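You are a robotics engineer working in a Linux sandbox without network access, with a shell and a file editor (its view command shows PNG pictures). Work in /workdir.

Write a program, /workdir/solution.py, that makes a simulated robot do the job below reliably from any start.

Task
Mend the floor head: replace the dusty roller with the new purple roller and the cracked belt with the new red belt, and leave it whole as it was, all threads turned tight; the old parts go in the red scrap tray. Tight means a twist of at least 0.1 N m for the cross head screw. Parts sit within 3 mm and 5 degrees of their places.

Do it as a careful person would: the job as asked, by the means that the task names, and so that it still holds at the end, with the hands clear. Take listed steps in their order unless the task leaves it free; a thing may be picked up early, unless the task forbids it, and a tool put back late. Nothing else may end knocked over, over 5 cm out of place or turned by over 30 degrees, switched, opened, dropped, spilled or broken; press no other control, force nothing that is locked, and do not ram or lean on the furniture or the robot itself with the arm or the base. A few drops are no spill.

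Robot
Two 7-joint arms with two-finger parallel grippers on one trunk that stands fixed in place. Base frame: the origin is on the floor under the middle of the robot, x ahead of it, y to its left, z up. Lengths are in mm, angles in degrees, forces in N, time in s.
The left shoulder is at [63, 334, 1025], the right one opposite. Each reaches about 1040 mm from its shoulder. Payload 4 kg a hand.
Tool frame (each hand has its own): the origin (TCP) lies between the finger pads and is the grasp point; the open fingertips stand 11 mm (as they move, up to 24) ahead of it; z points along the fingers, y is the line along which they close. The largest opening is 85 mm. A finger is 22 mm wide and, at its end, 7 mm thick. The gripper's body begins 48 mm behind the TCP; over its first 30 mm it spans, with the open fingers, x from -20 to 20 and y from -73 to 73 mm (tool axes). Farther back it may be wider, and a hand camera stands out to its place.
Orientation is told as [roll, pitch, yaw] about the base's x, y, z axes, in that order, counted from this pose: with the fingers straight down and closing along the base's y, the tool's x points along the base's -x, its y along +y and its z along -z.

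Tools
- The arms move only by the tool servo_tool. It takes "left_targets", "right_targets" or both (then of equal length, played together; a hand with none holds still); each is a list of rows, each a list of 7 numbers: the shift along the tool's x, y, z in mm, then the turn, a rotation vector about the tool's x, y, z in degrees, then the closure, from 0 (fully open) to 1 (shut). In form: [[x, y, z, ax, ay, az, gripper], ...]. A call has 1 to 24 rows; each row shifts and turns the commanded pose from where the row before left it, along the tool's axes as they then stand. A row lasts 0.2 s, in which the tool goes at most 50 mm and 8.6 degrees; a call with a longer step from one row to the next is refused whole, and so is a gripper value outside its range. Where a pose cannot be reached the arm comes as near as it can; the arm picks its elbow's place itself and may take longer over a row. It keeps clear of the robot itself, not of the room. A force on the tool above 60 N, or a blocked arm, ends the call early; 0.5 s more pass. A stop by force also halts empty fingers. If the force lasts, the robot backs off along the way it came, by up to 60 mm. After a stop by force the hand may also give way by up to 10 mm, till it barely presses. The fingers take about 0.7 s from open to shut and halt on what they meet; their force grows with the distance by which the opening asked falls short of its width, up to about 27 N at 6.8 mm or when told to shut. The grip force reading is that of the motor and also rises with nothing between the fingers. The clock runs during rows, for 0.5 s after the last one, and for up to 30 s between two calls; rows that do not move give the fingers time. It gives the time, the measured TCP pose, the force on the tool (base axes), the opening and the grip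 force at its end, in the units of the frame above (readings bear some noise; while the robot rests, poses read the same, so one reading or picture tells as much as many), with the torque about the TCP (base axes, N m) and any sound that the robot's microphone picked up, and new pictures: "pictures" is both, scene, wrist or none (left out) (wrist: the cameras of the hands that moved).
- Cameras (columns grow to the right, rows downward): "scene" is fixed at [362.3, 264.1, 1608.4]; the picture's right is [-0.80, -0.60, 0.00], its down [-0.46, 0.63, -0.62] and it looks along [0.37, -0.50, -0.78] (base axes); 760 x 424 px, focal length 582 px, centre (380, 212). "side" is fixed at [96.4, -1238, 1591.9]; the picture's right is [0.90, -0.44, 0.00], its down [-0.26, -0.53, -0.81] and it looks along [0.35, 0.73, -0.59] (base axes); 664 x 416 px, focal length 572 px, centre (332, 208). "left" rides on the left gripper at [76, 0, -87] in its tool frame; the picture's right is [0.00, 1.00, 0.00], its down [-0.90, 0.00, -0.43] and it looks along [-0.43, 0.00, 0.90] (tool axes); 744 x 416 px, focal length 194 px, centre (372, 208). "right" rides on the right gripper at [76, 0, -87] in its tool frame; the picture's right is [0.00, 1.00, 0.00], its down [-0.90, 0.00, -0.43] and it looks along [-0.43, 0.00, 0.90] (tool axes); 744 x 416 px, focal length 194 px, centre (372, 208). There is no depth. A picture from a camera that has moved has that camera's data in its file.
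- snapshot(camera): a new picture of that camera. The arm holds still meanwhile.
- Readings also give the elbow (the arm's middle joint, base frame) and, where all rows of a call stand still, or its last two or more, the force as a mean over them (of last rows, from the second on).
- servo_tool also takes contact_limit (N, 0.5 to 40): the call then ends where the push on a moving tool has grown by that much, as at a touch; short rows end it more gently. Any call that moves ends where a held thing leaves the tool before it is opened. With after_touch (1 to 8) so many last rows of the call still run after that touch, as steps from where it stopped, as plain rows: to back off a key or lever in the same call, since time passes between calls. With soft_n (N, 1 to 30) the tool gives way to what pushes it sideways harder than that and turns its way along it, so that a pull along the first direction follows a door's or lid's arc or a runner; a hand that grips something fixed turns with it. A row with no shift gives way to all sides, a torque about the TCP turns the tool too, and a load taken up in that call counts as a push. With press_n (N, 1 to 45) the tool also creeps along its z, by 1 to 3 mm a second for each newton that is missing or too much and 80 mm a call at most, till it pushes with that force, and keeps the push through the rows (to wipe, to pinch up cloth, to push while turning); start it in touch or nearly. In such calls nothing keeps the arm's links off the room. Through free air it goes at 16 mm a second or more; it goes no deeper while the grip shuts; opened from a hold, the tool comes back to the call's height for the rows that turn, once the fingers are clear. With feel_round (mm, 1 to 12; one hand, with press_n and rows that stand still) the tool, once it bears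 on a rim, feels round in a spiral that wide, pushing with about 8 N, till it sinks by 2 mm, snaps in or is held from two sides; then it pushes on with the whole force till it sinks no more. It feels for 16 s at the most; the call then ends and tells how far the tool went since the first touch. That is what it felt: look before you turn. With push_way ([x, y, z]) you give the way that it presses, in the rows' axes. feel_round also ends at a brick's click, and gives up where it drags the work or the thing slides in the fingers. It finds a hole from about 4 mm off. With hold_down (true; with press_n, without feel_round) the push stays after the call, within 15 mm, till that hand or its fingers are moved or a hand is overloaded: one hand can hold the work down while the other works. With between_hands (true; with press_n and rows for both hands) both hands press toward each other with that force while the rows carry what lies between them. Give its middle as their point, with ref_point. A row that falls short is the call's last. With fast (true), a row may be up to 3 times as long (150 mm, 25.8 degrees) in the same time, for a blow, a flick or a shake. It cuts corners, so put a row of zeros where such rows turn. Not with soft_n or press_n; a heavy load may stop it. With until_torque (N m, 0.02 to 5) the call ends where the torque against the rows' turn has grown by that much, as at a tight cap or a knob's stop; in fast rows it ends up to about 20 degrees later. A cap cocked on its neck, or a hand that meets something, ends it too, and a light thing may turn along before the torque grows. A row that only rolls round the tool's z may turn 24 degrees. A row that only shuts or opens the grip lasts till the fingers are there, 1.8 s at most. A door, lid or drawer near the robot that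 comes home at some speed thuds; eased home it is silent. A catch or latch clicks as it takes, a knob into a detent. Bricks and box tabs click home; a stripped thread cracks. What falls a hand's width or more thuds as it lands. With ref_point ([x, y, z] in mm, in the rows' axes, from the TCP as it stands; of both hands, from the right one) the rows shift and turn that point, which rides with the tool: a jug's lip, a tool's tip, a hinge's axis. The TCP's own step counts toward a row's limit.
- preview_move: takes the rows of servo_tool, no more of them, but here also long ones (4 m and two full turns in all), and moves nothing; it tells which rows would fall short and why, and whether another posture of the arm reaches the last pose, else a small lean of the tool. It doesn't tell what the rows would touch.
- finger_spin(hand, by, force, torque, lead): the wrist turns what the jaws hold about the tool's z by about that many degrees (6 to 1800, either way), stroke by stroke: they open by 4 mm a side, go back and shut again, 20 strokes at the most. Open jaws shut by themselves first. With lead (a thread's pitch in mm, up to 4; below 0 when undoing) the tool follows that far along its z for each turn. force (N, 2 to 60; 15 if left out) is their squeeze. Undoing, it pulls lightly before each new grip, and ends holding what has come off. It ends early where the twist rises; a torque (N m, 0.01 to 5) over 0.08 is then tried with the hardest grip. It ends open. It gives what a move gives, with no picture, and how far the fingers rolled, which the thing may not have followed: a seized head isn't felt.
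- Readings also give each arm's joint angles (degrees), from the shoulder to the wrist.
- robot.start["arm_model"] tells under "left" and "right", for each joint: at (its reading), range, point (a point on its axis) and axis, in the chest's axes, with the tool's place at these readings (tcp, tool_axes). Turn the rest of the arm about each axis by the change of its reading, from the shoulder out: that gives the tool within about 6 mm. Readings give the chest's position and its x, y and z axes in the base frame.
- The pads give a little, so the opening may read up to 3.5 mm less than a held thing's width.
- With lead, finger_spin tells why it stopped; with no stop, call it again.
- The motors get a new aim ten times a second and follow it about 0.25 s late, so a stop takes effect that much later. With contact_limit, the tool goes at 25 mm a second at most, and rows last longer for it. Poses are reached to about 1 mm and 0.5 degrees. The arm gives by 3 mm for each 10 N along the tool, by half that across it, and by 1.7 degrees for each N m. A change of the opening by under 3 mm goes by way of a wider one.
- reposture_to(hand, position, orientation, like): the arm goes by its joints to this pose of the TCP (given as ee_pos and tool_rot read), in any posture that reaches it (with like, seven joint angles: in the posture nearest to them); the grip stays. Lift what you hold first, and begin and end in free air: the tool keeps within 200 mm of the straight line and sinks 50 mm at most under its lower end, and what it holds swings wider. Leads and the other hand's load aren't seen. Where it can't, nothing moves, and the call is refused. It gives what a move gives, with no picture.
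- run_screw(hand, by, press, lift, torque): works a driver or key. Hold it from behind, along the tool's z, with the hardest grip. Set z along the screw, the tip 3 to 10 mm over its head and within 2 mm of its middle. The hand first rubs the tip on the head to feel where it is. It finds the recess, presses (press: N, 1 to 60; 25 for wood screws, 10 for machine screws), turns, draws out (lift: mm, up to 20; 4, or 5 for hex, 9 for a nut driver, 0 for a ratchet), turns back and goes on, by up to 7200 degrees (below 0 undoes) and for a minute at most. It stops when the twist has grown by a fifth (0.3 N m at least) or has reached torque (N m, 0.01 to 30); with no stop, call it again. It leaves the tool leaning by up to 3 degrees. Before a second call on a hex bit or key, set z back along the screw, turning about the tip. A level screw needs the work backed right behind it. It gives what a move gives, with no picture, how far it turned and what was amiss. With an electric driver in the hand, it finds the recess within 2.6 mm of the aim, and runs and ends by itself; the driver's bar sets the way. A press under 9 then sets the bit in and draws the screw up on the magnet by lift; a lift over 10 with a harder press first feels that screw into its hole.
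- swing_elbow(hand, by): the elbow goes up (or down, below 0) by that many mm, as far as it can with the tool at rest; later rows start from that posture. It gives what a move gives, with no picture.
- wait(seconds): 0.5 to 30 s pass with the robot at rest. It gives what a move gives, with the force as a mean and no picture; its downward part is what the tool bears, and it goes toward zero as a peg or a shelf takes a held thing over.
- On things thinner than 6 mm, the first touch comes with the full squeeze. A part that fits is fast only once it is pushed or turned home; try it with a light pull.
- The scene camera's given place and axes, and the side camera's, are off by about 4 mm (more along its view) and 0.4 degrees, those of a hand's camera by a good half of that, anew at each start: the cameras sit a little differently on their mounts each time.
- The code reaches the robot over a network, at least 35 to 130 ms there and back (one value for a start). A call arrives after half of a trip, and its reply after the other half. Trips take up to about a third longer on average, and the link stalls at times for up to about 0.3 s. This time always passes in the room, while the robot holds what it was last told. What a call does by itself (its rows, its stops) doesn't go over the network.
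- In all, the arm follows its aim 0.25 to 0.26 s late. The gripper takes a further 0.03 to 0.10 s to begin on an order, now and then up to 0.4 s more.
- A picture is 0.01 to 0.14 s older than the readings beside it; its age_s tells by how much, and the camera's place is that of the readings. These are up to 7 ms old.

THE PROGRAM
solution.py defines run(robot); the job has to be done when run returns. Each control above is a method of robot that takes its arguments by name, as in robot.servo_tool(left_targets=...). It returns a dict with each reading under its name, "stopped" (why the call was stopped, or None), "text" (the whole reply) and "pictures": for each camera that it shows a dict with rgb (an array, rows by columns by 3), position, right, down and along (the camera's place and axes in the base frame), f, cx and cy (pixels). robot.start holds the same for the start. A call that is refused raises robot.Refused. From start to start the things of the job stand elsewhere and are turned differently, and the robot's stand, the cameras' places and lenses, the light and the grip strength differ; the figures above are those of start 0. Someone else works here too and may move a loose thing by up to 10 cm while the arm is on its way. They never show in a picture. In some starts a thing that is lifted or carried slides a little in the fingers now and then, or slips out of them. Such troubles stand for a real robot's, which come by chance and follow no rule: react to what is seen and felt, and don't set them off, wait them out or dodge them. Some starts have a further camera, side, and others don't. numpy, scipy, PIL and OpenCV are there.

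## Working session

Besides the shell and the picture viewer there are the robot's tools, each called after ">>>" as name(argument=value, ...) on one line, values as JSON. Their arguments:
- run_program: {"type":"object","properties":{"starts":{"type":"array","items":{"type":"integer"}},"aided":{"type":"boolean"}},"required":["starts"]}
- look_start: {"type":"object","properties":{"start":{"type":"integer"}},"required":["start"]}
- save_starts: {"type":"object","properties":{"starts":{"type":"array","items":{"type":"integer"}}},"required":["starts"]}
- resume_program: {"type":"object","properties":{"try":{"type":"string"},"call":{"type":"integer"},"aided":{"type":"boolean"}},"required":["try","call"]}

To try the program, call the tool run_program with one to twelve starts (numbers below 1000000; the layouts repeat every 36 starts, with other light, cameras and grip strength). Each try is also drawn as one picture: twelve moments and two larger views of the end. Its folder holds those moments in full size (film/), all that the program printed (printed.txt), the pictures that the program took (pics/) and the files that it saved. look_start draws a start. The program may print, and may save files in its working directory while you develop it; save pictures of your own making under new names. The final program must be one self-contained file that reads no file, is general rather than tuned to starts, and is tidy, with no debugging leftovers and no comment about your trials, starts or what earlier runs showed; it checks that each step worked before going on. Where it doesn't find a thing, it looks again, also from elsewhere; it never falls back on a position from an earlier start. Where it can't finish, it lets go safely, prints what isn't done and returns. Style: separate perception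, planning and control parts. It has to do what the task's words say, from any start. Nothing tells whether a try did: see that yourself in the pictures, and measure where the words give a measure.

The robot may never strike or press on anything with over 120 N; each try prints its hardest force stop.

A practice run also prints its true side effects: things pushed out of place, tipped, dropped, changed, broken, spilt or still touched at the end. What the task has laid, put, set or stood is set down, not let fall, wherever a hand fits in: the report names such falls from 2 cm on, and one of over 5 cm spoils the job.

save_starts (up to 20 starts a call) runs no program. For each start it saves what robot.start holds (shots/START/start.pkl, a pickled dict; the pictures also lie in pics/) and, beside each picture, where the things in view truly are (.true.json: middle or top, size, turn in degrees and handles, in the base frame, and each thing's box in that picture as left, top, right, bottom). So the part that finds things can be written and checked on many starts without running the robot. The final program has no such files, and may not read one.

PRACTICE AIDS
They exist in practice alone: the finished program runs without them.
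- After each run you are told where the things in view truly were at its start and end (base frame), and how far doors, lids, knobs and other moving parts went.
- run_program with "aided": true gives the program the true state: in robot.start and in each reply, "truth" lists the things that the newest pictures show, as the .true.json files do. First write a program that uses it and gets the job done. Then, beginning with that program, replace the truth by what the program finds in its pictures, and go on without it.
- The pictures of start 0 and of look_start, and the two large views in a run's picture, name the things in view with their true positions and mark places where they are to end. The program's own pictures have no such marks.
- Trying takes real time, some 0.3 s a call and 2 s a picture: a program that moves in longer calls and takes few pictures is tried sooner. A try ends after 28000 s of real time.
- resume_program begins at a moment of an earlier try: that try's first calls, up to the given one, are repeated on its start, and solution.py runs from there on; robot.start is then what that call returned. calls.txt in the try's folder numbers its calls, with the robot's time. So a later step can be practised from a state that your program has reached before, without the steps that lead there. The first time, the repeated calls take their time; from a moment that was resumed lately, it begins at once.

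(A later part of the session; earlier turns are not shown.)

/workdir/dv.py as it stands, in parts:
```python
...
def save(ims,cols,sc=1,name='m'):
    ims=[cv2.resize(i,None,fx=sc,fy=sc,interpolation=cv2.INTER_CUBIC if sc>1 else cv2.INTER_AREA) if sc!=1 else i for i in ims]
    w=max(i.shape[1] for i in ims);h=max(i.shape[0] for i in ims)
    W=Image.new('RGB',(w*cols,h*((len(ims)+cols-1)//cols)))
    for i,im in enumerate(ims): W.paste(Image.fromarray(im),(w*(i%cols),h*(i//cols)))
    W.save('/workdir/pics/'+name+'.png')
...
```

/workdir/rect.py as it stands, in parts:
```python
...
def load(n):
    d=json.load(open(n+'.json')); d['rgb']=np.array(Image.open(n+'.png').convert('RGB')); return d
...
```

>>> run_program(starts=[212,213,214,215,216,217,218,219,221,226,231,236])

```text
start 212: the program ran to its end; ended at 816 s after 428 calls; force stops 0; side effects: none; picture: runs/092_start212/film.png
truly, at the start (base frame, mm): purple roller middle [552.0, -248.0, 743.0], turned -90.0 degrees; red belt middle [584.0, -435.0, 741.0], turned -90.0 degrees; yellow belt cover middle [685.0, -146.0, 767.0], turned -90.0 degrees; grey sole plate middle [685.0, -263.0, 786.0], turned -90.0 degrees; cross head screw middle [693.0, -188.0, 781.0], turned -90.0 degrees; dusty roller middle [647.0, -253.0, 760.0], turned -90.0 degrees; scrap top [658.0, -570.0, 724.0], turned -90.0 degrees
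truly, at the end (base frame, mm): purple roller middle [647.0, -254.0, 760.0], turned -90.0 degrees; red belt middle [676.0, -149.0, 760.0], turned -90.0 degrees; yellow belt cover middle [685.0, -146.0, 767.0], turned -90.0 degrees; grey sole plate middle [685.0, -263.0, 786.0], turned -90.0 degrees; cross head screw middle [693.0, -188.0, 781.0], turned 107.0 degrees; dusty roller middle [659.0, -591.0, 742.0], turned 0.0 degrees; cracked belt middle [658.0, -544.0, 737.0], turned -90.0 degrees; scrap top [658.0, -570.0, 724.0], turned -90.0 degrees; blue mailer right front ear middle [477.0, 461.0, 721.0], turned to -0.0 degrees (shut 90.0, open 0.0); blue mailer right wall top middle [560.0, 415.0, 721.0], turned to 0.0 degrees (shut 90.0, open 0.0); blue mailer right inner wall middle [560.0, 381.0, 721.0], turned to 0.0 degrees (shut 90.0, open 0.0); blue mailer right outer wall middle [560.0, 450.0, 721.0], turned to -0.0 degrees (shut 90.0, open 0.0); electric cross screwdriver middle [828.0, -463.0, 879.0], turned -90.0 degrees; red scrap tray middle [658.0, -570.0, 732.0], turned -90.0 degrees; blue mailer front wall middle [475.0, 580.0, 721.0], turned to 0.0 degrees (shut 90.0, open 0.0); yellow bristle strip middle [610.0, -725.0, 785.0], turned -90.0 degrees
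truly, parts that move: blue mailer right front ear turns from 90 (shut) to 0 (open) degrees: -0 at the start, -0 to -0 on the way, -0 at the end; blue mailer right wall top turns from 90 (shut) to 0 (open) degrees: 0 at the start, 0 to 0 on the way, 0 at the end; blue mailer right inner wall turns from 90 (shut) to 0 (open) degrees: 0 at the start, 0 to 0 on the way, 0 at the end; blue mailer right outer wall turns from 90 (shut) to 0 (open) degrees: -0 at the start, -0 to -0 on the way, -0 at the end; blue mailer front wall turns from 90 (shut) to 0 (open) degrees: 0 at the start, 0 to 0 on the way, 0 at the end; blue mailer right back ear turns from 90 (shut) to 0 (open) degrees: 0 at the start, 0 to 0 on the way, 0 at the end; blue mailer back wall turns from 90 (shut) to 0 (open) degrees: -0 at the start, -0 to -0 on the way, -0 at the end; way bar (green end pushed in: it drives in; red: o slides from -5 (shut) to 5 (open) mm: -5 at the start, -5 to 5 on the way, 5 at the end
The floor head is mended.

start 213: the program ran to its end; ended at 887 s after 464 calls; force stops 0; side effects: none; picture: runs/092_start213/film.png
truly, at the start (base frame, mm): purple roller middle [552.0, -248.0, 743.0], turned -90.0 degrees; red belt middle [527.0, -449.0, 733.0], turned 8.0 degrees; yellow belt cover middle [685.0, -146.0, 767.0], turned -90.0 degrees; grey sole plate middle [685.0, -263.0, 786.0], turned -90.0 degrees; cross head screw middle [693.0, -188.0, 781.0], turned -90.0 degrees; cross head screw middle [741.0, -205.0, 781.0], turned -90.0 degrees; dusty roller middle [647.0, -253.0, 760.0], turned -90.0 degrees; scrap top [658.0, -570.0, 724.0], turned -90.0 degrees
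truly, at the end (base frame, mm): purple roller middle [647.0, -254.0, 760.0], turned -90.0 degrees; red belt middle [676.0, -149.0, 760.0], turned -90.0 degrees; yellow belt cover middle [685.0, -146.0, 767.0], turned -90.0 degrees; grey sole plate middle [685.0, -263.0, 786.0], turned -90.0 degrees; cross head screw middle [693.0, -188.0, 781.0], turned -48.0 degrees; cross head screw middle [741.0, -205.0, 781.0], turned 7.0 degrees; dusty roller middle [662.0, -591.0, 742.0], turned -179.0 degrees; cracked belt middle [660.0, -546.0, 737.0], turned -89.0 degrees; scrap top [658.0, -570.0, 724.0], turned -90.0 degrees; blue mailer right front ear middle [477.0, 461.0, 721.0], turned to -0.0 degrees (shut 90.0, open 0.0); blue mailer right wall top middle [560.0, 415.0, 721.0], turned to 0.0 degrees (shut 90.0, open 0.0); blue mailer right inner wall middle [560.0, 381.0, 721.0], turned to 0.0 degrees (shut 90.0, open 0.0); blue mailer right outer wall middle [560.0, 450.0, 721.0], turned to -0.0 degrees (shut 90.0, open 0.0); electric cross screwdriver middle [825.0, -461.0, 879.0], turned -90.0 degrees; red scrap tray middle [658.0, -570.0, 732.0], turned -90.0 degrees; yellow bristle strip middle [610.0, -725.0, 785.0], turned -90.0 degrees
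truly, parts that move: blue mailer right front ear turns from 90 (shut) to 0 (open) degrees: -0 at the start, -0 to -0 on the way, -0 at the end; blue mailer right wall top turns from 90 (shut) to 0 (open) degrees: 0 at the start, 0 to 0 on the way, 0 at the end; blue mailer right inner wall turns from 90 (shut) to 0 (open) degrees: 0 at the start, 0 to 0 on the way, 0 at the end; blue mailer right outer wall turns from 90 (shut) to 0 (open) degrees: -0 at the start, -0 to -0 on the way, -0 at the end; blue mailer front wall turns from 90 (shut) to 0 (open) degrees: 0 at the start, 0 to 0 on the way, 0 at the end; blue mailer right back ear turns from 90 (shut) to 0 (open) degrees: 0 at the start, 0 to 0 on the way, 0 at the end; way bar (green end pushed in: it drives in; red: o slides from -5 (shut) to 5 (open) mm: -5 at the start, -5 to 5 on the way, 5 at the end; electric cross screwdriver shaft turns from 0 (shut) to 360 (open) degrees: 0 at the start, 0 to 11243.7 on the way, 4225.5 at the end
The floor head is mended.

start 214: the program ran to its end; ended at 900 s after 469 calls; force stops 0; side effects: none; picture: runs/092_start214/film.png
truly, at the start (base frame, mm): purple roller middle [552.0, -298.0, 743.0], turned -90.0 degrees; red belt middle [566.0, -533.0, 724.0], turned 171.0 degrees; yellow belt cover middle [685.0, -196.0, 767.0], turned -90.0 degrees; grey sole plate middle [685.0, -313.0, 786.0], turned -90.0 degrees; cross head screw middle [693.0, -238.0, 781.0], turned -90.0 degrees; cross head screw middle [741.0, -255.0, 781.0], turned -90.0 degrees; dusty roller middle [647.0, -303.0, 760.0], turned -90.0 degrees; scrap top [658.0, -620.0, 724.0], turned -90.0 degrees; yellow bristle strip middle [610.0, -775.0, 785.0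], turned -90.0 degrees; green bristle strip middle [660.0, -775.0, 785.0], turned -90.0 degrees; red scrap tray middle [658.0, -620.0, 732.0], turned -90.0 degrees; green bristle strip middle [710.0, -775.0, 785.0], turned -90.0 degrees; electric cross screwdriver middle [829.0, -510.0, 879.0], turned -90.0 degrees; yellow bristle strip middle [760.0, -775.0, 785.0], turned -90.0 degrees; way bar (green end pushed in: it drives in; red: o middle [834.0, -510.0, 828.0], slid to -5.0 (shut -5.0, open 5.0)
truly, at the end (base frame, mm): purple roller middle [647.0, -303.0, 760.0], turned -90.0 degrees; red belt middle [676.0, -199.0, 760.0], turned -89.0 degrees; yellow belt cover middle [685.0, -196.0, 767.0], turned -90.0 degrees; grey sole plate middle [685.0, -314.0, 786.0], turned -90.0 degrees; cross head screw middle [693.0, -238.0, 781.0], turned -56.0 degrees; cross head screw middle [741.0, -255.0, 781.0], turned -122.0 degrees; dusty roller middle [656.0, -642.0, 742.0], turned -180.0 degrees; cracked belt middle [658.0, -594.0, 737.0], turned -90.0 degrees; scrap top [658.0, -620.0, 724.0], turned -90.0 degrees; blue mailer right front ear middle [477.0, 411.0, 721.0], turned to -0.0 degrees (shut 90.0, open 0.0); blue mailer right outer wall middle [560.0, 400.0, 721.0], turned to -0.0 degrees (shut 90.0, open 0.0); blue mailer right wall top middle [560.0, 365.0, 721.0], turned to 0.0 degrees (shut 90.0, open 0.0); blue mailer front wall middle [475.0, 530.0, 721.0], turned to 0.0 degrees (shut 90.0, open 0.0); blue mailer right inner wall middle [560.0, 331.0, 721.0], turned to 0.0 degrees (shut 90.0, open 0.0); electric cross screwdriver middle [830.0, -508.0, 879.0], turned -90.0 degrees; blue mailer middle [560.0, 530.0, 721.0], turned -90.0 degrees
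truly, parts that move: way bar (green end pushed in: it drives in; red: o slides from -5 (shut) to 5 (open) mm: -5 at the start, -5 to 5 on the way, 5 at the end; blue mailer right front ear turns from 90 (shut) to 0 (open) degrees: -0 at the start, -0 to -0 on the way, -0 at the end; blue mailer right outer wall turns from 90 (shut) to 0 (open) degrees: -0 at the start, -0 to -0 on the way, -0 at the end; blue mailer right wall top turns from 90 (shut) to 0 (open) degrees: 0 at the start, 0 to 0 on the way, 0 at the end; blue mailer front wall turns from 90 (shut) to 0 (open) degrees: 0 at the start, 0 to 0 on the way, 0 at the end; blue mailer right inner wall turns from 90 (shut) to 0 (open) degrees: 0 at the start, 0 to 0 on the way, 0 at the end; electric cross screwdriver shaft turns from 0 (shut) to 360 (open) degrees: 0 at the start, 0 to 11442.4 on the way, 4359.1 at the end
The floor head is mended.

start 215: the program ran to its end; ended at 792 s after 432 calls; force stops 0; side effects: none; picture: runs/092_start215/film.png
truly, at the start (base frame, mm): purple roller middle [552.0, -248.0, 743.0], turned -90.0 degrees; red belt middle [584.0, -435.0, 741.0], turned -90.0 degrees; yellow belt cover middle [685.0, -146.0, 767.0], turned -90.0 degrees; grey sole plate middle [685.0, -263.0, 786.0], turned -90.0 degrees; cross head screw middle [693.0, -188.0, 781.0], turned -90.0 degrees; dusty roller middle [647.0, -253.0, 760.0], turned -90.0 degrees; scrap top [658.0, -570.0, 724.0], turned -90.0 degrees; red scrap tray middle [658.0, -570.0, 732.0], turned -90.0 degrees; yellow bristle strip middle [610.0, -725.0, 785.0], turned -90.0 degrees; electric cross screwdriver middle [829.0, -460.0, 879.0], turned -90.0 degrees; green bristle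 strip middle [660.0, -725.0, 785.0], turned -90.0 degrees
truly, at the end (base frame, mm): purple roller middle [647.0, -254.0, 760.0], turned -90.0 degrees; red belt middle [676.0, -149.0, 760.0], turned -89.0 degrees; yellow belt cover middle [685.0, -146.0, 767.0], turned -90.0 degrees; grey sole plate middle [685.0, -264.0, 786.0], turned -90.0 degrees; cross head screw middle [693.0, -188.0, 781.0], turned -62.0 degrees; dusty roller middle [658.0, -584.0, 742.0], turned -180.0 degrees; cracked belt middle [659.0, -544.0, 737.0], turned -89.0 degrees; scrap top [658.0, -570.0, 724.0], turned -90.0 degrees; blue mailer right front ear middle [477.0, 461.0, 721.0], turned to -0.0 degrees (shut 90.0, open 0.0); blue mailer right wall top middle [560.0, 415.0, 721.0], turned to 0.0 degrees (shut 90.0, open 0.0); blue mailer right inner wall middle [560.0, 381.0, 721.0], turned to 0.0 degrees (shut 90.0, open 0.0); blue mailer right outer wall middle [560.0, 450.0, 721.0], turned to -0.0 degrees (shut 90.0, open 0.0); electric cross screwdriver middle [828.0, -458.0, 879.0], turned -90.0 degrees; red scrap tray middle [658.0, -570.0, 732.0], turned -90.0 degrees; yellow bristle strip middle [610.0, -725.0, 785.0], turned -90.0 degrees; blue mailer front wall middle [475.0, 580.0, 721.0], turned to 0.0 degrees (shut 90.0, open 0.0)
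truly, parts that move: blue mailer right front ear turns from 90 (shut) to 0 (open) degrees: -0 at the start, -0 to -0 on the way, -0 at the end; blue mailer right wall top turns from 90 (shut) to 0 (open) degrees: 0 at the start, 0 to 0 on the way, 0 at the end; blue mailer right inner wall turns from 90 (shut) to 0 (open) degrees: 0 at the start, 0 to 0 on the way, 0 at the end; blue mailer right outer wall turns from 90 (shut) to 0 (open) degrees: -0 at the start, -0 to -0 on the way, -0 at the end; blue mailer front wall turns from 90 (shut) to 0 (open) degrees: 0 at the start, 0 to 0 on the way, 0 at the end; blue mailer right back ear turns from 90 (shut) to 0 (open) degrees: 0 at the start, 0 to 0 on the way, 0 at the end; way bar (green end pushed in: it drives in; red: o slides from -5 (shut) to 5 (open) mm: -5 at the start, -5 to 5 on the way, 5 at the end; electric cross screwdriver shaft turns from 0 (shut) to 360 (open) degrees: 0 at the start, 0 to 11546.7 on the way, 4477.9 at the end
The floor head is mended.

start 216: the program ran to its end; ended at 545 s after 387 calls; force stops 0; side effects: fh roll is still touched; picture: runs/092_start216/film.png
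truly, at the start (base frame, mm): purple roller middle [513.0, -279.0, 738.0], turned 88.0 degrees; red belt middle [584.0, -435.0, 741.0], turned -90.0 degrees; yellow belt cover middle [685.0, -146.0, 767.0], turned -90.0 degrees; grey sole plate middle [685.0, -263.0, 786.0], turned -90.0 degrees; dusty roller middle [647.0, -253.0, 760.0], turned -90.0 degrees; scrap top [658.0, -570.0, 724.0], turned -90.0 degrees; yellow bristle strip middle [610.0, -725.0, 785.0], turned -90.0 degrees; green bristle strip middle [660.0, -725.0, 785.0], turned -90.0 degrees; red scrap tray middle [658.0, -570.0, 732.0], turned -90.0 degrees; green bristle strip middle [710.0, -725.0, 785.0], turned -90.0 degrees; electric cross screwdriver middle [829.0, -460.0, 879.0], turned -90.0 degrees; yellow bristle strip middle [760.0, -725.0, 785.0], turned -90.0 degrees
truly, at the end (base frame, mm): purple roller middle [677.0, 66.0, 847.0], turned -134.0 degrees; red belt middle [584.0, -435.0, 741.0], turned -90.0 degrees; yellow belt cover middle [643.0, -40.0, 747.0], turned -90.0 degrees; grey sole plate middle [751.0, -280.0, 792.0], turned -90.0 degrees; cross head screw middle [758.0, -205.0, 787.0], turned 161.0 degrees; cross head screw middle [758.0, -371.0, 787.0], turned -95.0 degrees; cross head screw middle [806.0, -222.0, 788.0], turned 170.0 degrees; cross head screw middle [806.0, -357.0, 788.0], turned -151.0 degrees; dusty roller middle [658.0, -588.0, 743.0], turned -180.0 degrees; cracked belt middle [660.0, -543.0, 737.0], turned -89.0 degrees; scrap top [658.0, -571.0, 724.0], turned -90.0 degrees; address label middle [713.0, 250.0, 795.0], turned -90.0 degrees; label feeder middle [761.0, 250.0, 757.0], turned -90.0 degrees; leaflet middle [901.0, -90.0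, 868.0], turned -87.0 degrees; blue mailer right front ear middle [477.0, 461.0, 721.0], turned to -0.0 degrees (shut 90.0, open 0.0); blue mailer right inner wall middle [560.0, 381.0, 721.0], turned to 0.0 degrees (shut 90.0, open 0.0)
truly, parts that move: blue mailer right front ear turns from 90 (shut) to 0 (open) degrees: -0 at the start, -0 to -0 on the way, -0 at the end; blue mailer right wall top turns from 90 (shut) to 0 (open) degrees: 0 at the start, 0 to 0 on the way, 0 at the end; blue mailer right inner wall turns from 90 (shut) to 0 (open) degrees: 0 at the start, 0 to 0 on the way, 0 at the end; blue mailer right outer wall turns from 90 (shut) to 0 (open) degrees: -0 at the start, -0 to -0 on the way, -0 at the end; blue mailer front wall turns from 90 (shut) to 0 (open) degrees: 0 at the start, 0 to 0 on the way, 0 at the end; way bar (green end pushed in: it drives in; red: o slides from -5 (shut) to 5 (open) mm: -5 at the start, -5 to -5 on the way, -5 at the end; electric cross screwdriver shaft turns from 0 (shut) to 360 (open) degrees: 0 at the start, 0 to 10966.7 on the way, 10966.7 at the end
Stopped because there is no room for the new roller. Not done: fit the new roller; fit the new belt; put the belt cover back; put the sole plate back; tighten the screws; put the screwdriver back; take the hands clear.

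start 217: the program ran to its end; ended at 881 s after 459 calls; force stops 0; side effects: none; picture: runs/092_start217/film.png
truly, at the start (base frame, mm): purple roller middle [552.0, -248.0, 743.0], turned -90.0 degrees; red belt middle [619.0, -402.0, 733.0], turned 72.0 degrees; yellow belt cover middle [685.0, -146.0, 767.0], turned -90.0 degrees; grey sole plate middle [685.0, -263.0, 786.0], turned -90.0 degrees; cross head screw middle [693.0, -188.0, 781.0], turned -90.0 degrees; cross head screw middle [693.0, -354.0, 781.0], turned -90.0 degrees; cross head screw middle [741.0, -205.0, 781.0], turned -90.0 degrees; dusty roller middle [647.0, -253.0, 760.0], turned -90.0 degrees; scrap top [658.0, -570.0, 724.0], turned -90.0 degrees; electric cross screwdriver middle [829.0, -460.0, 879.0], turned -90.0 degrees; red scrap tray middle [658.0, -570.0, 732.0], turned -90.0 degrees; yellow bristle strip middle [610.0, -725.0, 785.0], turned -90.0 degrees
truly, at the end (base frame, mm): purple roller middle [647.0, -253.0, 760.0], turned -90.0 degrees; red belt middle [676.0, -149.0, 760.0], turned -90.0 degrees; yellow belt cover middle [685.0, -146.0, 767.0], turned -90.0 degrees; grey sole plate middle [685.0, -263.0, 786.0], turned -90.0 degrees; cross head screw middle [693.0, -188.0, 781.0], turned 69.0 degrees; cross head screw middle [741.0, -205.0, 781.0], turned -120.0 degrees; dusty roller middle [660.0, -594.0, 742.0], turned 0.0 degrees; cracked belt middle [658.0, -545.0, 737.0], turned -90.0 degrees; scrap top [659.0, -571.0, 724.0], turned -90.0 degrees; blue mailer right front ear middle [476.0, 461.0, 721.0], turned to -0.0 degrees (shut 90.0, open 0.0); blue mailer right wall top middle [560.0, 415.0, 721.0], turned to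 0.0 degrees (shut 90.0, open 0.0); blue mailer right inner wall middle [560.0, 381.0, 721.0], turned to 0.0 degrees (shut 90.0, open 0.0); blue mailer right outer wall middle [560.0, 450.0, 721.0], turned to -0.0 degrees (shut 90.0, open 0.0); electric cross screwdriver middle [830.0, -459.0, 879.0], turned -89.0 degrees; red scrap tray middle [659.0, -571.0, 732.0], turned -90.0 degrees; yellow bristle strip middle [610.0, -725.0, 785.0], turned -90.0 degrees
truly, parts that move: blue mailer right front ear turns from 90 (shut) to 0 (open) degrees: -0 at the start, -0 to -0 on the way, -0 at the end; blue mailer right wall top turns from 90 (shut) to 0 (open) degrees: 0 at the start, 0 to 0 on the way, 0 at the end; blue mailer right inner wall turns from 90 (shut) to 0 (open) degrees: 0 at the start, 0 to 0 on the way, 0 at the end; blue mailer right outer wall turns from 90 (shut) to 0 (open) degrees: -0 at the start, -0 to -0 on the way, -0 at the end; blue mailer front wall turns from 90 (shut) to 0 (open) degrees: 0 at the start, 0 to 0 on the way, 0 at the end; blue mailer right back ear turns from 90 (shut) to 0 (open) degrees: 0 at the start, 0 to 0 on the way, 0 at the end; electric cross screwdriver shaft turns from 0 (shut) to 360 (open) degrees: 0 at the start, 0 to 11668.7 on the way, 3224.1 at the end; way bar (green end pushed in: it drives in; red: o slides from -5 (shut) to 5 (open) mm: -5 at the start, -5 to 5 on the way, 5 at the end
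The floor head is mended.

start 218: the program ran to its end; ended at 912 s after 469 calls; force stops 0; side effects: none; picture: runs/092_start218/film.png
truly, at the start (base frame, mm): purple roller middle [694.0, -57.0, 738.0], turned 170.0 degrees; red belt middle [504.0, -199.0, 724.0], turned -110.0 degrees; yellow belt cover middle [685.0, -146.0, 767.0], turned -90.0 degrees; grey sole plate middle [685.0, -263.0, 786.0], turned -90.0 degrees; dusty roller middle [647.0, -253.0, 760.0], turned -90.0 degrees; scrap top [658.0, -570.0, 724.0], turned -90.0 degrees
truly, at the end (base frame, mm): purple roller middle [647.0, -253.0, 760.0], turned -90.0 degrees; red belt middle [676.0, -149.0, 760.0], turned -90.0 degrees; yellow belt cover middle [685.0, -146.0, 767.0], turned -90.0 degrees; grey sole plate middle [685.0, -264.0, 786.0], turned -90.0 degrees; cross head screw middle [693.0, -188.0, 781.0], turned -37.0 degrees; dusty roller middle [658.0, -586.0, 742.0], turned 0.0 degrees; cracked belt middle [659.0, -544.0, 737.0], turned -90.0 degrees; scrap top [658.0, -571.0, 724.0], turned -90.0 degrees; blue mailer right front ear middle [477.0, 461.0, 721.0], turned to -0.0 degrees (shut 90.0, open 0.0); blue mailer right wall top middle [560.0, 415.0, 721.0], turned to 0.0 degrees (shut 90.0, open 0.0); blue mailer right inner wall middle [560.0, 381.0, 721.0], turned to 0.0 degrees (shut 90.0, open 0.0); blue mailer right outer wall middle [560.0, 450.0, 721.0], turned to -0.0 degrees (shut 90.0, open 0.0); electric cross screwdriver middle [830.0, -460.0, 879.0], turned -90.0 degrees; red scrap tray middle [658.0, -571.0, 732.0], turned -90.0 degrees; blue mailer front wall middle [475.0, 580.0, 721.0], turned to 0.0 degrees (shut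 90.0, open 0.0); yellow bristle strip middle [610.0, -725.0, 785.0], turned -90.0 degrees
truly, parts that move: blue mailer right front ear turns from 90 (shut) to 0 (open) degrees: -0 at the start, -0 to -0 on the way, -0 at the end; blue mailer right wall top turns from 90 (shut) to 0 (open) degrees: 0 at the start, 0 to 0 on the way, 0 at the end; blue mailer right inner wall turns from 90 (shut) to 0 (open) degrees: 0 at the start, 0 to 0 on the way, 0 at the end; blue mailer right outer wall turns from 90 (shut) to 0 (open) degrees: -0 at the start, -0 to -0 on the way, -0 at the end; blue mailer front wall turns from 90 (shut) to 0 (open) degrees: 0 at the start, 0 to 0 on the way, 0 at the end; blue mailer right back ear turns from 90 (shut) to 0 (open) degrees: 0 at the start, 0 to 0 on the way, 0 at the end; blue mailer back wall turns from 90 (shut) to 0 (open) degrees: -0 at the start, -0 to -0 on the way, -0 at the end; blue mailer left front ear turns from 90 (shut) to 0 (open) degrees: -0 at the start, -0 to -0 on the way, -0 at the end
The floor head is mended.

start 219: the program ran to its end; ended at 810 s after 426 calls; force stops 0; side effects: none; picture: runs/092_start219/film.png
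truly, at the start (base frame, mm): purple roller middle [552.0, -248.0, 743.0], turned -90.0 degrees; red belt middle [610.0, -477.0, 733.0], turned -113.0 degrees; yellow belt cover middle [685.0, -146.0, 767.0], turned -90.0 degrees; grey sole plate middle [685.0, -263.0, 786.0], turned -90.0 degrees; cross head screw middle [693.0, -188.0, 781.0], turned -90.0 degrees; cross head screw middle [741.0, -205.0, 781.0], turned -90.0 degrees; dusty roller middle [647.0, -253.0, 760.0], turned -90.0 degrees; scrap top [658.0, -570.0, 724.0], turned -90.0 degrees; red scrap tray middle [658.0, -570.0, 732.0], turned -90.0 degrees; electric cross screwdriver middle [829.0, -460.0, 879.0], turned -90.0 degrees; way bar (green end pushed in: it drives in; red: o middle [834.0, -460.0, 828.0], slid to -5.0 (shut -5.0, open 5.0); yellow bristle strip middle [610.0, -725.0, 785.0], turned -90.0 degrees; electric cross screwdriver shaft middle [828.0, -460.0, 775.0], turned to 0.0 degrees (shut 0.0, open 360.0); green bristle strip middle [660.0, -725.0, 785.0], turned -90.0 degrees; green bristle strip middle [710.0, -725.0, 785.0], turned -90.0 degrees
truly, at the end (base frame, mm): purple roller middle [647.0, -254.0, 760.0], turned -90.0 degrees; red belt middle [676.0, -149.0, 760.0], turned -88.0 degrees; yellow belt cover middle [685.0, -146.0, 767.0], turned -90.0 degrees; grey sole plate middle [685.0, -264.0, 786.0], turned -90.0 degrees; cross head screw middle [693.0, -188.0, 781.0], turned 74.0 degrees; cross head screw middle [741.0, -205.0, 781.0], turned -126.0 degrees; dusty roller middle [661.0, -591.0, 742.0], turned -179.0 degrees; cracked belt middle [659.0, -544.0, 737.0], turned -90.0 degrees; scrap top [658.0, -570.0, 724.0], turned -90.0 degrees; blue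 mailer right front ear middle [477.0, 461.0, 721.0], turned to -0.0 degrees (shut 90.0, open 0.0); blue mailer right wall top middle [560.0, 415.0, 721.0], turned to 0.0 degrees (shut 90.0, open 0.0); blue mailer right inner wall middle [560.0, 381.0, 721.0], turned to 0.0 degrees (shut 90.0, open 0.0); blue mailer right outer wall middle [560.0, 450.0, 721.0], turned to -0.0 degrees (shut 90.0, open 0.0); electric cross screwdriver middle [829.0, -459.0, 879.0], turned -90.0 degrees; red scrap tray middle [658.0, -570.0, 732.0], turned -90.0 degrees; yellow bristle strip middle [610.0, -725.0, 785.0], turned -90.0 degrees
truly, parts that move: way bar (green end pushed in: it drives in; red: o slides from -5 (shut) to 5 (open) mm: -5 at the start, -5 to 5 on the way, 5 at the end; electric cross screwdriver shaft turns from 0 (shut) to 360 (open) degrees: 0 at the start, 0 to 11744.6 on the way, 4698.8 at the end; blue mailer right front ear turns from 90 (shut) to 0 (open) degrees: -0 at the start, -0 to -0 on the way, -0 at the end; blue mailer right wall top turns from 90 (shut) to 0 (open) degrees: 0 at the start, 0 to 0 on the way, 0 at the end; blue mailer right inner wall turns from 90 (shut) to 0 (open) degrees: 0 at the start, 0 to 0 on the way, 0 at the end; blue mailer right outer wall turns from 90 (shut) to 0 (open) degrees: -0 at the start, -0 to -0 on the way, -0 at the end; blue mailer front wall turns from 90 (shut) to 0 (open) degrees: 0 at the start, 0 to 0 on the way, 0 at the end
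The floor head is mended.

start 221: the program ran to its end; ended at 828 s after 429 calls; force stops 0; side effects: none; picture: runs/092_start221/film.png
truly, at the start (base frame, mm): purple roller middle [552.0, -298.0, 743.0], turned -90.0 degrees; red belt middle [584.0, -485.0, 741.0], turned -90.0 degrees; yellow belt cover middle [685.0, -196.0, 767.0], turned -90.0 degrees; grey sole plate middle [685.0, -313.0, 786.0], turned -90.0 degrees; cross head screw middle [693.0, -238.0, 781.0], turned -90.0 degrees; cross head screw middle [741.0, -255.0, 781.0], turned -90.0 degrees; cross head screw middle [741.0, -390.0, 781.0], turned -90.0 degrees; dusty roller middle [647.0, -303.0, 760.0], turned -90.0 degrees; scrap top [658.0, -620.0, 724.0], turned -90.0 degrees; address label middle [713.0, 200.0, 795.0], turned -90.0 degrees; label feeder middle [761.0, 200.0, 757.0], turned -90.0 degrees; yellow bristle strip middle [610.0, -775.0, 785.0], turned -90.0 degrees; red scrap tray middle [658.0, -620.0, 732.0], turned -90.0 degrees; green bristle strip middle [660.0, -775.0, 785.0], turned -90.0 degrees
truly, at the end (base frame, mm): purple roller middle [647.0, -304.0, 760.0], turned -90.0 degrees; red belt middle [676.0, -199.0, 760.0], turned -89.0 degrees; yellow belt cover middle [685.0, -196.0, 767.0], turned -90.0 degrees; grey sole plate middle [685.0, -313.0, 786.0], turned -90.0 degrees; cross head screw middle [693.0, -238.0, 781.0], turned 106.0 degrees; cross head screw middle [741.0, -255.0, 781.0], turned 4.0 degrees; cross head screw middle [741.0, -390.0, 781.0], turned -153.0 degrees; dusty roller middle [658.0, -634.0, 742.0], turned 0.0 degrees; cracked belt middle [660.0, -594.0, 737.0], turned -90.0 degrees; scrap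 top [658.0, -621.0, 724.0], turned -90.0 degrees; blue mailer right front ear middle [477.0, 411.0, 721.0], turned to -0.0 degrees (shut 90.0, open 0.0); blue mailer right outer wall middle [560.0, 400.0, 721.0], turned to -0.0 degrees (shut 90.0, open 0.0); blue mailer right wall top middle [560.0, 365.0, 721.0], turned to 0.0 degrees (shut 90.0, open 0.0); blue mailer front wall middle [475.0, 530.0, 721.0], turned to 0.0 degrees (shut 90.0, open 0.0); blue mailer right inner wall middle [560.0, 331.0, 721.0], turned to 0.0 degrees (shut 90.0, open 0.0); electric cross screwdriver middle [829.0, -508.0, 879.0], turned -90.0 degrees
truly, parts that move: blue mailer right front ear turns from 90 (shut) to 0 (open) degrees: -0 at the start, -0 to -0 on the way, -0 at the end; blue mailer right outer wall turns from 90 (shut) to 0 (open) degrees: -0 at the start, -0 to -0 on the way, -0 at the end; blue mailer right wall top turns from 90 (shut) to 0 (open) degrees: 0 at the start, 0 to 0 on the way, 0 at the end; blue mailer front wall turns from 90 (shut) to 0 (open) degrees: 0 at the start, 0 to 0 on the way, 0 at the end; blue mailer right inner wall turns from 90 (shut) to 0 (open) degrees: 0 at the start, 0 to 0 on the way, 0 at the end; blue mailer right back ear turns from 90 (shut) to 0 (open) degrees: 0 at the start, 0 to 0 on the way, 0 at the end; way bar (green end pushed in: it drives in; red: o slides from -5 (shut) to 5 (open) mm: -5 at the start, -5 to 5 on the way, 5 at the end; electric cross screwdriver shaft turns from 0 (shut) to 360 (open) degrees: 0 at the start, 0 to 10938.9 on the way, 3826.6 at the end
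The floor head is mended.

start 226: the program ran to its end; ended at 859 s after 433 calls; force stops 0; side effects: none; picture: runs/092_start226/film.png
truly, at the start (base frame, mm): purple roller middle [674.0, -68.0, 738.0], turned 6.0 degrees; red belt middle [584.0, -435.0, 741.0], turned -90.0 degrees; yellow belt cover middle [685.0, -146.0, 767.0], turned -90.0 degrees; grey sole plate middle [685.0, -263.0, 786.0], turned -90.0 degrees; dusty roller middle [647.0, -253.0, 760.0], turned -90.0 degrees; scrap top [658.0, -570.0, 724.0], turned -90.0 degrees
truly, at the end (base frame, mm): purple roller middle [647.0, -254.0, 760.0], turned -90.0 degrees; red belt middle [675.0, -149.0, 760.0], turned -90.0 degrees; yellow belt cover middle [685.0, -146.0, 767.0], turned -90.0 degrees; grey sole plate middle [685.0, -263.0, 786.0], turned -90.0 degrees; cross head screw middle [693.0, -188.0, 781.0], turned 129.0 degrees; dusty roller middle [659.0, -593.0, 742.0], turned -180.0 degrees; cracked belt middle [658.0, -544.0, 737.0], turned -89.0 degrees; scrap top [658.0, -570.0, 724.0], turned -90.0 degrees; blue mailer right front ear middle [477.0, 461.0, 721.0], turned to -0.0 degrees (shut 90.0, open 0.0); blue mailer right wall top middle [560.0, 415.0, 721.0], turned to 0.0 degrees (shut 90.0, open 0.0); blue mailer right inner wall middle [560.0, 381.0, 721.0], turned to 0.0 degrees (shut 90.0, open 0.0); blue mailer right outer wall middle [560.0, 450.0, 721.0], turned to -0.0 degrees (shut 90.0, open 0.0); electric cross screwdriver middle [826.0, -459.0, 879.0], turned -90.0 degrees; red scrap tray middle [658.0, -570.0, 732.0], turned -90.0 degrees; yellow bristle strip middle [610.0, -725.0, 785.0], turned -90.0 degrees; blue mailer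 front wall middle [475.0, 580.0, 721.0], turned to 0.0 degrees (shut 90.0, open 0.0)
truly, parts that move: blue mailer right front ear turns from 90 (shut) to 0 (open) degrees: -0 at the start, -0 to -0 on the way, -0 at the end; blue mailer right wall top turns from 90 (shut) to 0 (open) degrees: 0 at the start, 0 to 0 on the way, 0 at the end; blue mailer right inner wall turns from 90 (shut) to 0 (open) degrees: 0 at the start, 0 to 0 on the way, 0 at the end; blue mailer right outer wall turns from 90 (shut) to 0 (open) degrees: -0 at the start, -0 to -0 on the way, -0 at the end; blue mailer front wall turns from 90 (shut) to 0 (open) degrees: 0 at the start, 0 to 0 on the way, 0 at the end; blue mailer right back ear turns from 90 (shut) to 0 (open) degrees: 0 at the start, 0 to 0 on the way, 0 at the end; blue mailer back wall turns from 90 (shut) to 0 (open) degrees: -0 at the start, -0 to -0 on the way, -0 at the end; blue mailer left front ear turns from 90 (shut) to 0 (open) degrees: -0 at the start, -0 to -0 on the way, -0 at the end
The floor head is mended.

start 231: the program ran to its end; ended at 893 s after 466 calls; force stops 0; side effects: none; picture: runs/092_start231/film.png
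truly, at the start (base frame, mm): purple roller middle [717.0, -46.0, 738.0], turned -3.0 degrees; red belt middle [582.0, -404.0, 724.0], turned -30.0 degrees; yellow belt cover middle [685.0, -146.0, 767.0], turned -90.0 degrees; grey sole plate middle [685.0, -263.0, 786.0], turned -90.0 degrees; dusty roller middle [647.0, -253.0, 760.0], turned -90.0 degrees; scrap top [658.0, -570.0, 724.0], turned -90.0 degrees; electric cross screwdriver middle [829.0, -460.0, 879.0], turned -90.0 degrees; red scrap tray middle [658.0, -570.0, 732.0], turned -90.0 degrees; address label middle [713.0, 250.0, 795.0], turned -90.0 degrees; electric cross screwdriver shaft middle [828.0, -460.0, 775.0], turned to 0.0 degrees (shut 0.0, open 360.0); yellow bristle strip middle [610.0, -725.0, 785.0], turned -90.0 degrees
truly, at the end (base frame, mm): purple roller middle [647.0, -253.0, 760.0], turned -90.0 degrees; red belt middle [676.0, -148.0, 760.0], turned -89.0 degrees; yellow belt cover middle [686.0, -146.0, 767.0], turned -90.0 degrees; grey sole plate middle [685.0, -263.0, 786.0], turned -90.0 degrees; cross head screw middle [693.0, -188.0, 781.0], turned -5.0 degrees; dusty roller middle [662.0, -585.0, 742.0], turned 0.0 degrees; cracked belt middle [661.0, -542.0, 737.0], turned -89.0 degrees; scrap top [659.0, -571.0, 724.0], turned -90.0 degrees; blue mailer right front ear middle [476.0, 461.0, 721.0], turned to -0.0 degrees (shut 90.0, open 0.0); blue mailer right inner wall middle [560.0, 381.0, 721.0], turned to 0.0 degrees (shut 90.0, open 0.0); blue mailer right wall top middle [560.0, 415.0, 721.0], turned to 0.0 degrees (shut 90.0, open 0.0); blue mailer right outer wall middle [560.0, 450.0, 721.0], turned to -0.0 degrees (shut 90.0, open 0.0); electric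 cross screwdriver middle [830.0, -459.0, 879.0], turned -90.0 degrees; red scrap tray middle [659.0, -571.0, 732.0], turned -90.0 degrees; yellow bristle strip middle [610.0, -725.0, 785.0], turned -90.0 degrees; blue mailer front wall middle [475.0, 580.0, 721.0], turned to 0.0 degrees (shut 90.0, open 0.0)
truly, parts that move: electric cross screwdriver shaft turns from 0 (shut) to 360 (open) degrees: 0 at the start, 0 to 10405.6 on the way, 3240.4 at the end; blue mailer right front ear turns from 90 (shut) to 0 (open) degrees: -0 at the start, -0 to -0 on the way, -0 at the end; blue mailer right wall top turns from 90 (shut) to 0 (open) degrees: 0 at the start, 0 to 0 on the way, 0 at the end; blue mailer right inner wall turns from 90 (shut) to 0 (open) degrees: 0 at the start, 0 to 0 on the way, 0 at the end; blue mailer right outer wall turns from 90 (shut) to 0 (open) degrees: -0 at the start, -0 to -0 on the way, -0 at the end; blue mailer front wall turns from 90 (shut) to 0 (open) degrees: 0 at the start, 0 to 0 on the way, 0 at the end; blue mailer right back ear turns from 90 (shut) to 0 (open) degrees: 0 at the start, 0 to 0 on the way, 0 at the end; way bar (green end pushed in: it drives in; red: o slides from -5 (shut) to 5 (open) mm: -5 at the start, -5 to 5 on the way, 5 at the end
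The floor head is mended.

start 236: the program ran to its end; ended at 1158 s after 570 calls; force stops 0; side effects: none; picture: runs/092_start236/film.png
truly, at the start (base frame, mm): purple roller middle [604.0, -30.0, 738.0], turned -28.0 degrees; red belt middle [539.0, -486.0, 724.0], turned 148.0 degrees; yellow belt cover middle [685.0, -146.0, 767.0], turned -90.0 degrees; grey sole plate middle [685.0, -263.0, 786.0], turned -90.0 degrees; cross head screw middle [693.0, -188.0, 781.0], turned -90.0 degrees; cross head screw middle [693.0, -354.0, 781.0], turned -90.0 degrees; cross head screw middle [741.0, -205.0, 781.0], turned -90.0 degrees; cross head screw middle [741.0, -340.0, 781.0], turned -90.0 degrees; dusty roller middle [647.0, -253.0, 760.0], turned -90.0 degrees; scrap top [658.0, -570.0, 724.0], turned -90.0 degrees; red scrap tray middle [658.0, -570.0, 732.0], turned -90.0 degrees; yellow bristle strip middle [610.0, -725.0, 785.0], turned -90.0 degrees; electric cross screwdriver middle [829.0, -460.0, 879.0], turned -90.0 degrees; green bristle strip middle [660.0, -725.0, 785.0], turned -90.0 degrees
truly, at the end (base frame, mm): purple roller middle [647.0, -253.0, 760.0], turned -90.0 degrees; red belt middle [676.0, -148.0, 760.0], turned -89.0 degrees; yellow belt cover middle [685.0, -146.0, 767.0], turned -90.0 degrees; grey sole plate middle [685.0, -263.0, 786.0], turned -90.0 degrees; cross head screw middle [693.0, -188.0, 781.0], turned 92.0 degrees; cross head screw middle [693.0, -354.0, 781.0], turned 39.0 degrees; cross head screw middle [741.0, -205.0, 781.0], turned -23.0 degrees; cross head screw middle [741.0, -340.0, 781.0], turned 166.0 degrees; dusty roller middle [660.0, -584.0, 742.0], turned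 -179.0 degrees; cracked belt middle [658.0, -543.0, 737.0], turned -89.0 degrees; scrap top [658.0, -570.0, 724.0], turned -90.0 degrees; blue mailer right front ear middle [477.0, 461.0, 721.0], turned to -0.0 degrees (shut 90.0, open 0.0); blue mailer right wall top middle [560.0, 415.0, 721.0], turned to 0.0 degrees (shut 90.0, open 0.0); blue mailer right inner wall middle [560.0, 381.0, 721.0], turned to 0.0 degrees (shut 90.0, open 0.0); blue mailer right outer wall middle [560.0, 450.0, 721.0], turned to -0.0 degrees (shut 90.0, open 0.0); electric cross screwdriver middle [830.0, -458.0, 879.0], turned -88.0 degrees
truly, parts that move: blue mailer right front ear turns from 90 (shut) to 0 (open) degrees: -0 at the start, -0 to -0 on the way, -0 at the end; blue mailer right wall top turns from 90 (shut) to 0 (open) degrees: 0 at the start, 0 to 0 on the way, 0 at the end; blue mailer right inner wall turns from 90 (shut) to 0 (open) degrees: 0 at the start, 0 to 0 on the way, 0 at the end; blue mailer right outer wall turns from 90 (shut) to 0 (open) degrees: -0 at the start, -0 to -0 on the way, -0 at the end; blue mailer front wall turns from 90 (shut) to 0 (open) degrees: 0 at the start, 0 to 0 on the way, 0 at the end; way bar (green end pushed in: it drives in; red: o slides from -5 (shut) to 5 (open) mm: -5 at the start, -5 to 5 on the way, 5 at the end; electric cross screwdriver shaft turns from 0 (shut) to 360 (open) degrees: 0 at the start, 0 to 11756.8 on the way, 4731.3 at the end
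The floor head is mended.
```

```bash
cd /workdir && python - <<'EOF'
from PIL import Image, ImageDraw
import glob,json
fs=[f for f in sorted(glob.glob('/workdir/runs/092_start216/pics/*_right.png')) if int(f.split('/')[-1][:3])>235]
for f in fs[:16]:
    j=json.load(open(f[:-3]+'json')); print(f.split('/')[-1][:3],j['position'],j['right'])
print(len(fs))
W,H=496,277
im=Image.new('RGB',(W*3,H*3))
for i,f in enumerate(fs[1:10]):
    p=Image.open(f).resize((W,H)); ImageDraw.Draw(p).text((5,5),f.split('/')[-1][:3],fill='yellow'); im.paste(p,(i%3*W,i//3*H))
im.save('/tmp/m.png')
EOF
awk '$1>=205 && $1<=300' runs/092_start216/calls.txt | awk '{printf "%s:%s ", $1,substr($4,1,2)}'
```

```text
239 [577.9, -587.1, 885.6] [-0.0118, 0.9999, -0.0058]
248 [482.9, -321.9, 950.2] [-0.3459, 0.9381, -0.0147]
250 [483.3, -216.7, 951.9] [-0.498, 0.8671, -0.0118]
255 [463.1, -197.6, 912.1] [0.957, -0.0302, 0.2885]
262 [484.7, -195.7, 882.9] [0.9568, -0.0272, 0.2897]
265 [615.6, -101.5, 947.8] [-0.6115, 0.7912, -0.0091]
267 [617.5, 4.4, 948.9] [-0.7222, 0.6916, -0.0087]
283 [617.5, 4.6, 948.5] [-0.7219, 0.6919, -0.0089]
285 [617.5, 4.6, 948.5] [-0.722, 0.6919, -0.0088]
287 [614.8, -101.0, 950.4] [-0.6098, 0.7926, -0.0086]
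303 [614.8, -100.9, 950.2] [-0.6099, 0.7924, -0.0086]
305 [616.3, 3.7, 948.4] [-0.7212, 0.6927, -0.004]
321 [616.2, 3.6, 948.2] [-0.7212, 0.6927, -0.004]
323 [616.2, 3.6, 948.2] [-0.7212, 0.6927, -0.004]
325 [615.9, -102.1, 947.4] [-0.612, 0.7908, -0.0085]
340 [615.9, -102.1, 947.3] [-0.612, 0.7908, -0.0084]
27
205:se 206:se 207:se 208:se 209:se 210:se 211:sn 212:se 213:sn 214:pr 215:se 216:se 217:se 218:sn 219:se 220:se 221:se 222:se 223:se 224:sn 225:se 226:se 227:sn 228:se 229:sn 230:pr 231:pr 232:pr 233:pr 234:pr 235:pr 236:pr 237:pr 238:pr 239:pr 240:pr 241:pr 242:wa 243:se 244:sn 245:se 246:sn 247:se 248:sn 249:pr 250:pr 251:pr 252:pr 253:pr 254:pr 255:pr 256:pr 257:pr 258:pr 259:pr 260:pr 261:wa 262:se 263:se 264:sn 265:se 266:sn 267:pr 268:pr 269:pr 270:pr 271:pr 272:pr 273:pr 274:pr 275:pr 276:pr 277:pr 278:pr 279:wa 280:se 281:sn 282:se 283:sn 284:se 285:sn 286:pr 287:pr 288:pr 289:pr 290:pr 291:pr 292:pr 293:pr 294:pr 295:pr 296:pr 297:pr 298:wa 299:se 300:sn 
```

View /tmp/m.png

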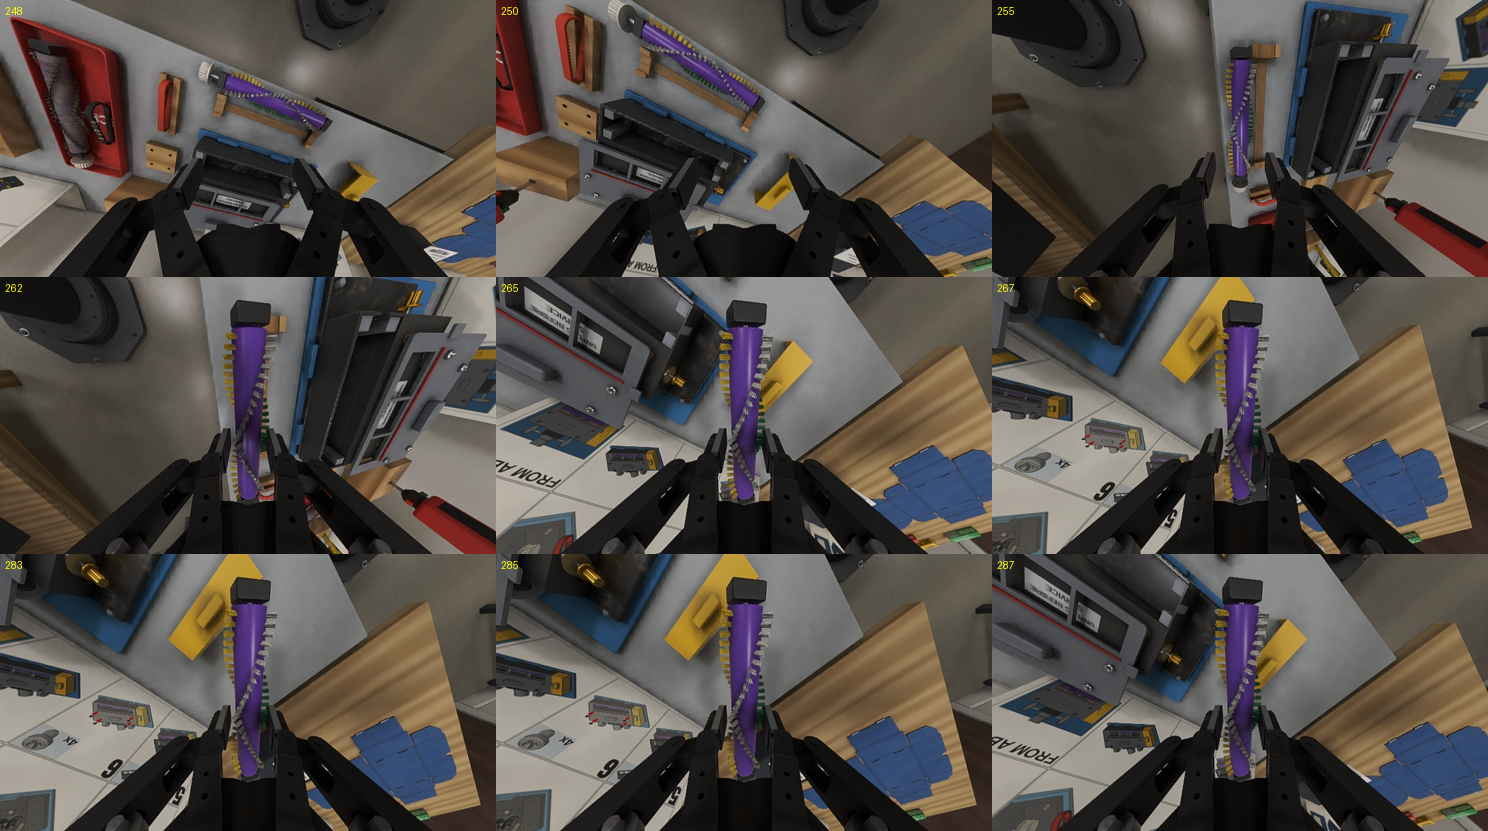

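```bash
cd /workdir && python mk.py 8 3 && sed -n 1,38p src/x_dev.py | grep -n "preview" | cut -c1-250; grep -n "^def rest_for" -A12 src/d_planning.py
```

```text
15:    elif control=='preview_move':
16:        if 'every row is in reach' not in r['text']: note(_D['n'],'preview',r['text'][:260].replace('\n',' '),len(list(k.values())[0]))
237:def rest_for(kind, grip):
238-    """The way of lying that leaves the hand most upright, but for the cover: the one nearest to standing."""
239-    if kind is COVER:
240-        return next((rest for rest in COVER_TILTS if (rest @ inv(grip))[2, 2] < -0.22), COVER_TILTS[-1])
241-    return min(kind.rests, key=lambda rest: (rest @ inv(grip))[2, 2] + rest[2, 3] / 100)
242-
243-
244-def in_place(offset):
245-    """Whether a part that sits at an offset from its place is near enough."""
246-    gap, angle = apart(offset, np.eye(4))
247-    return gap < 2.4 and angle < 4
248-
249-
```

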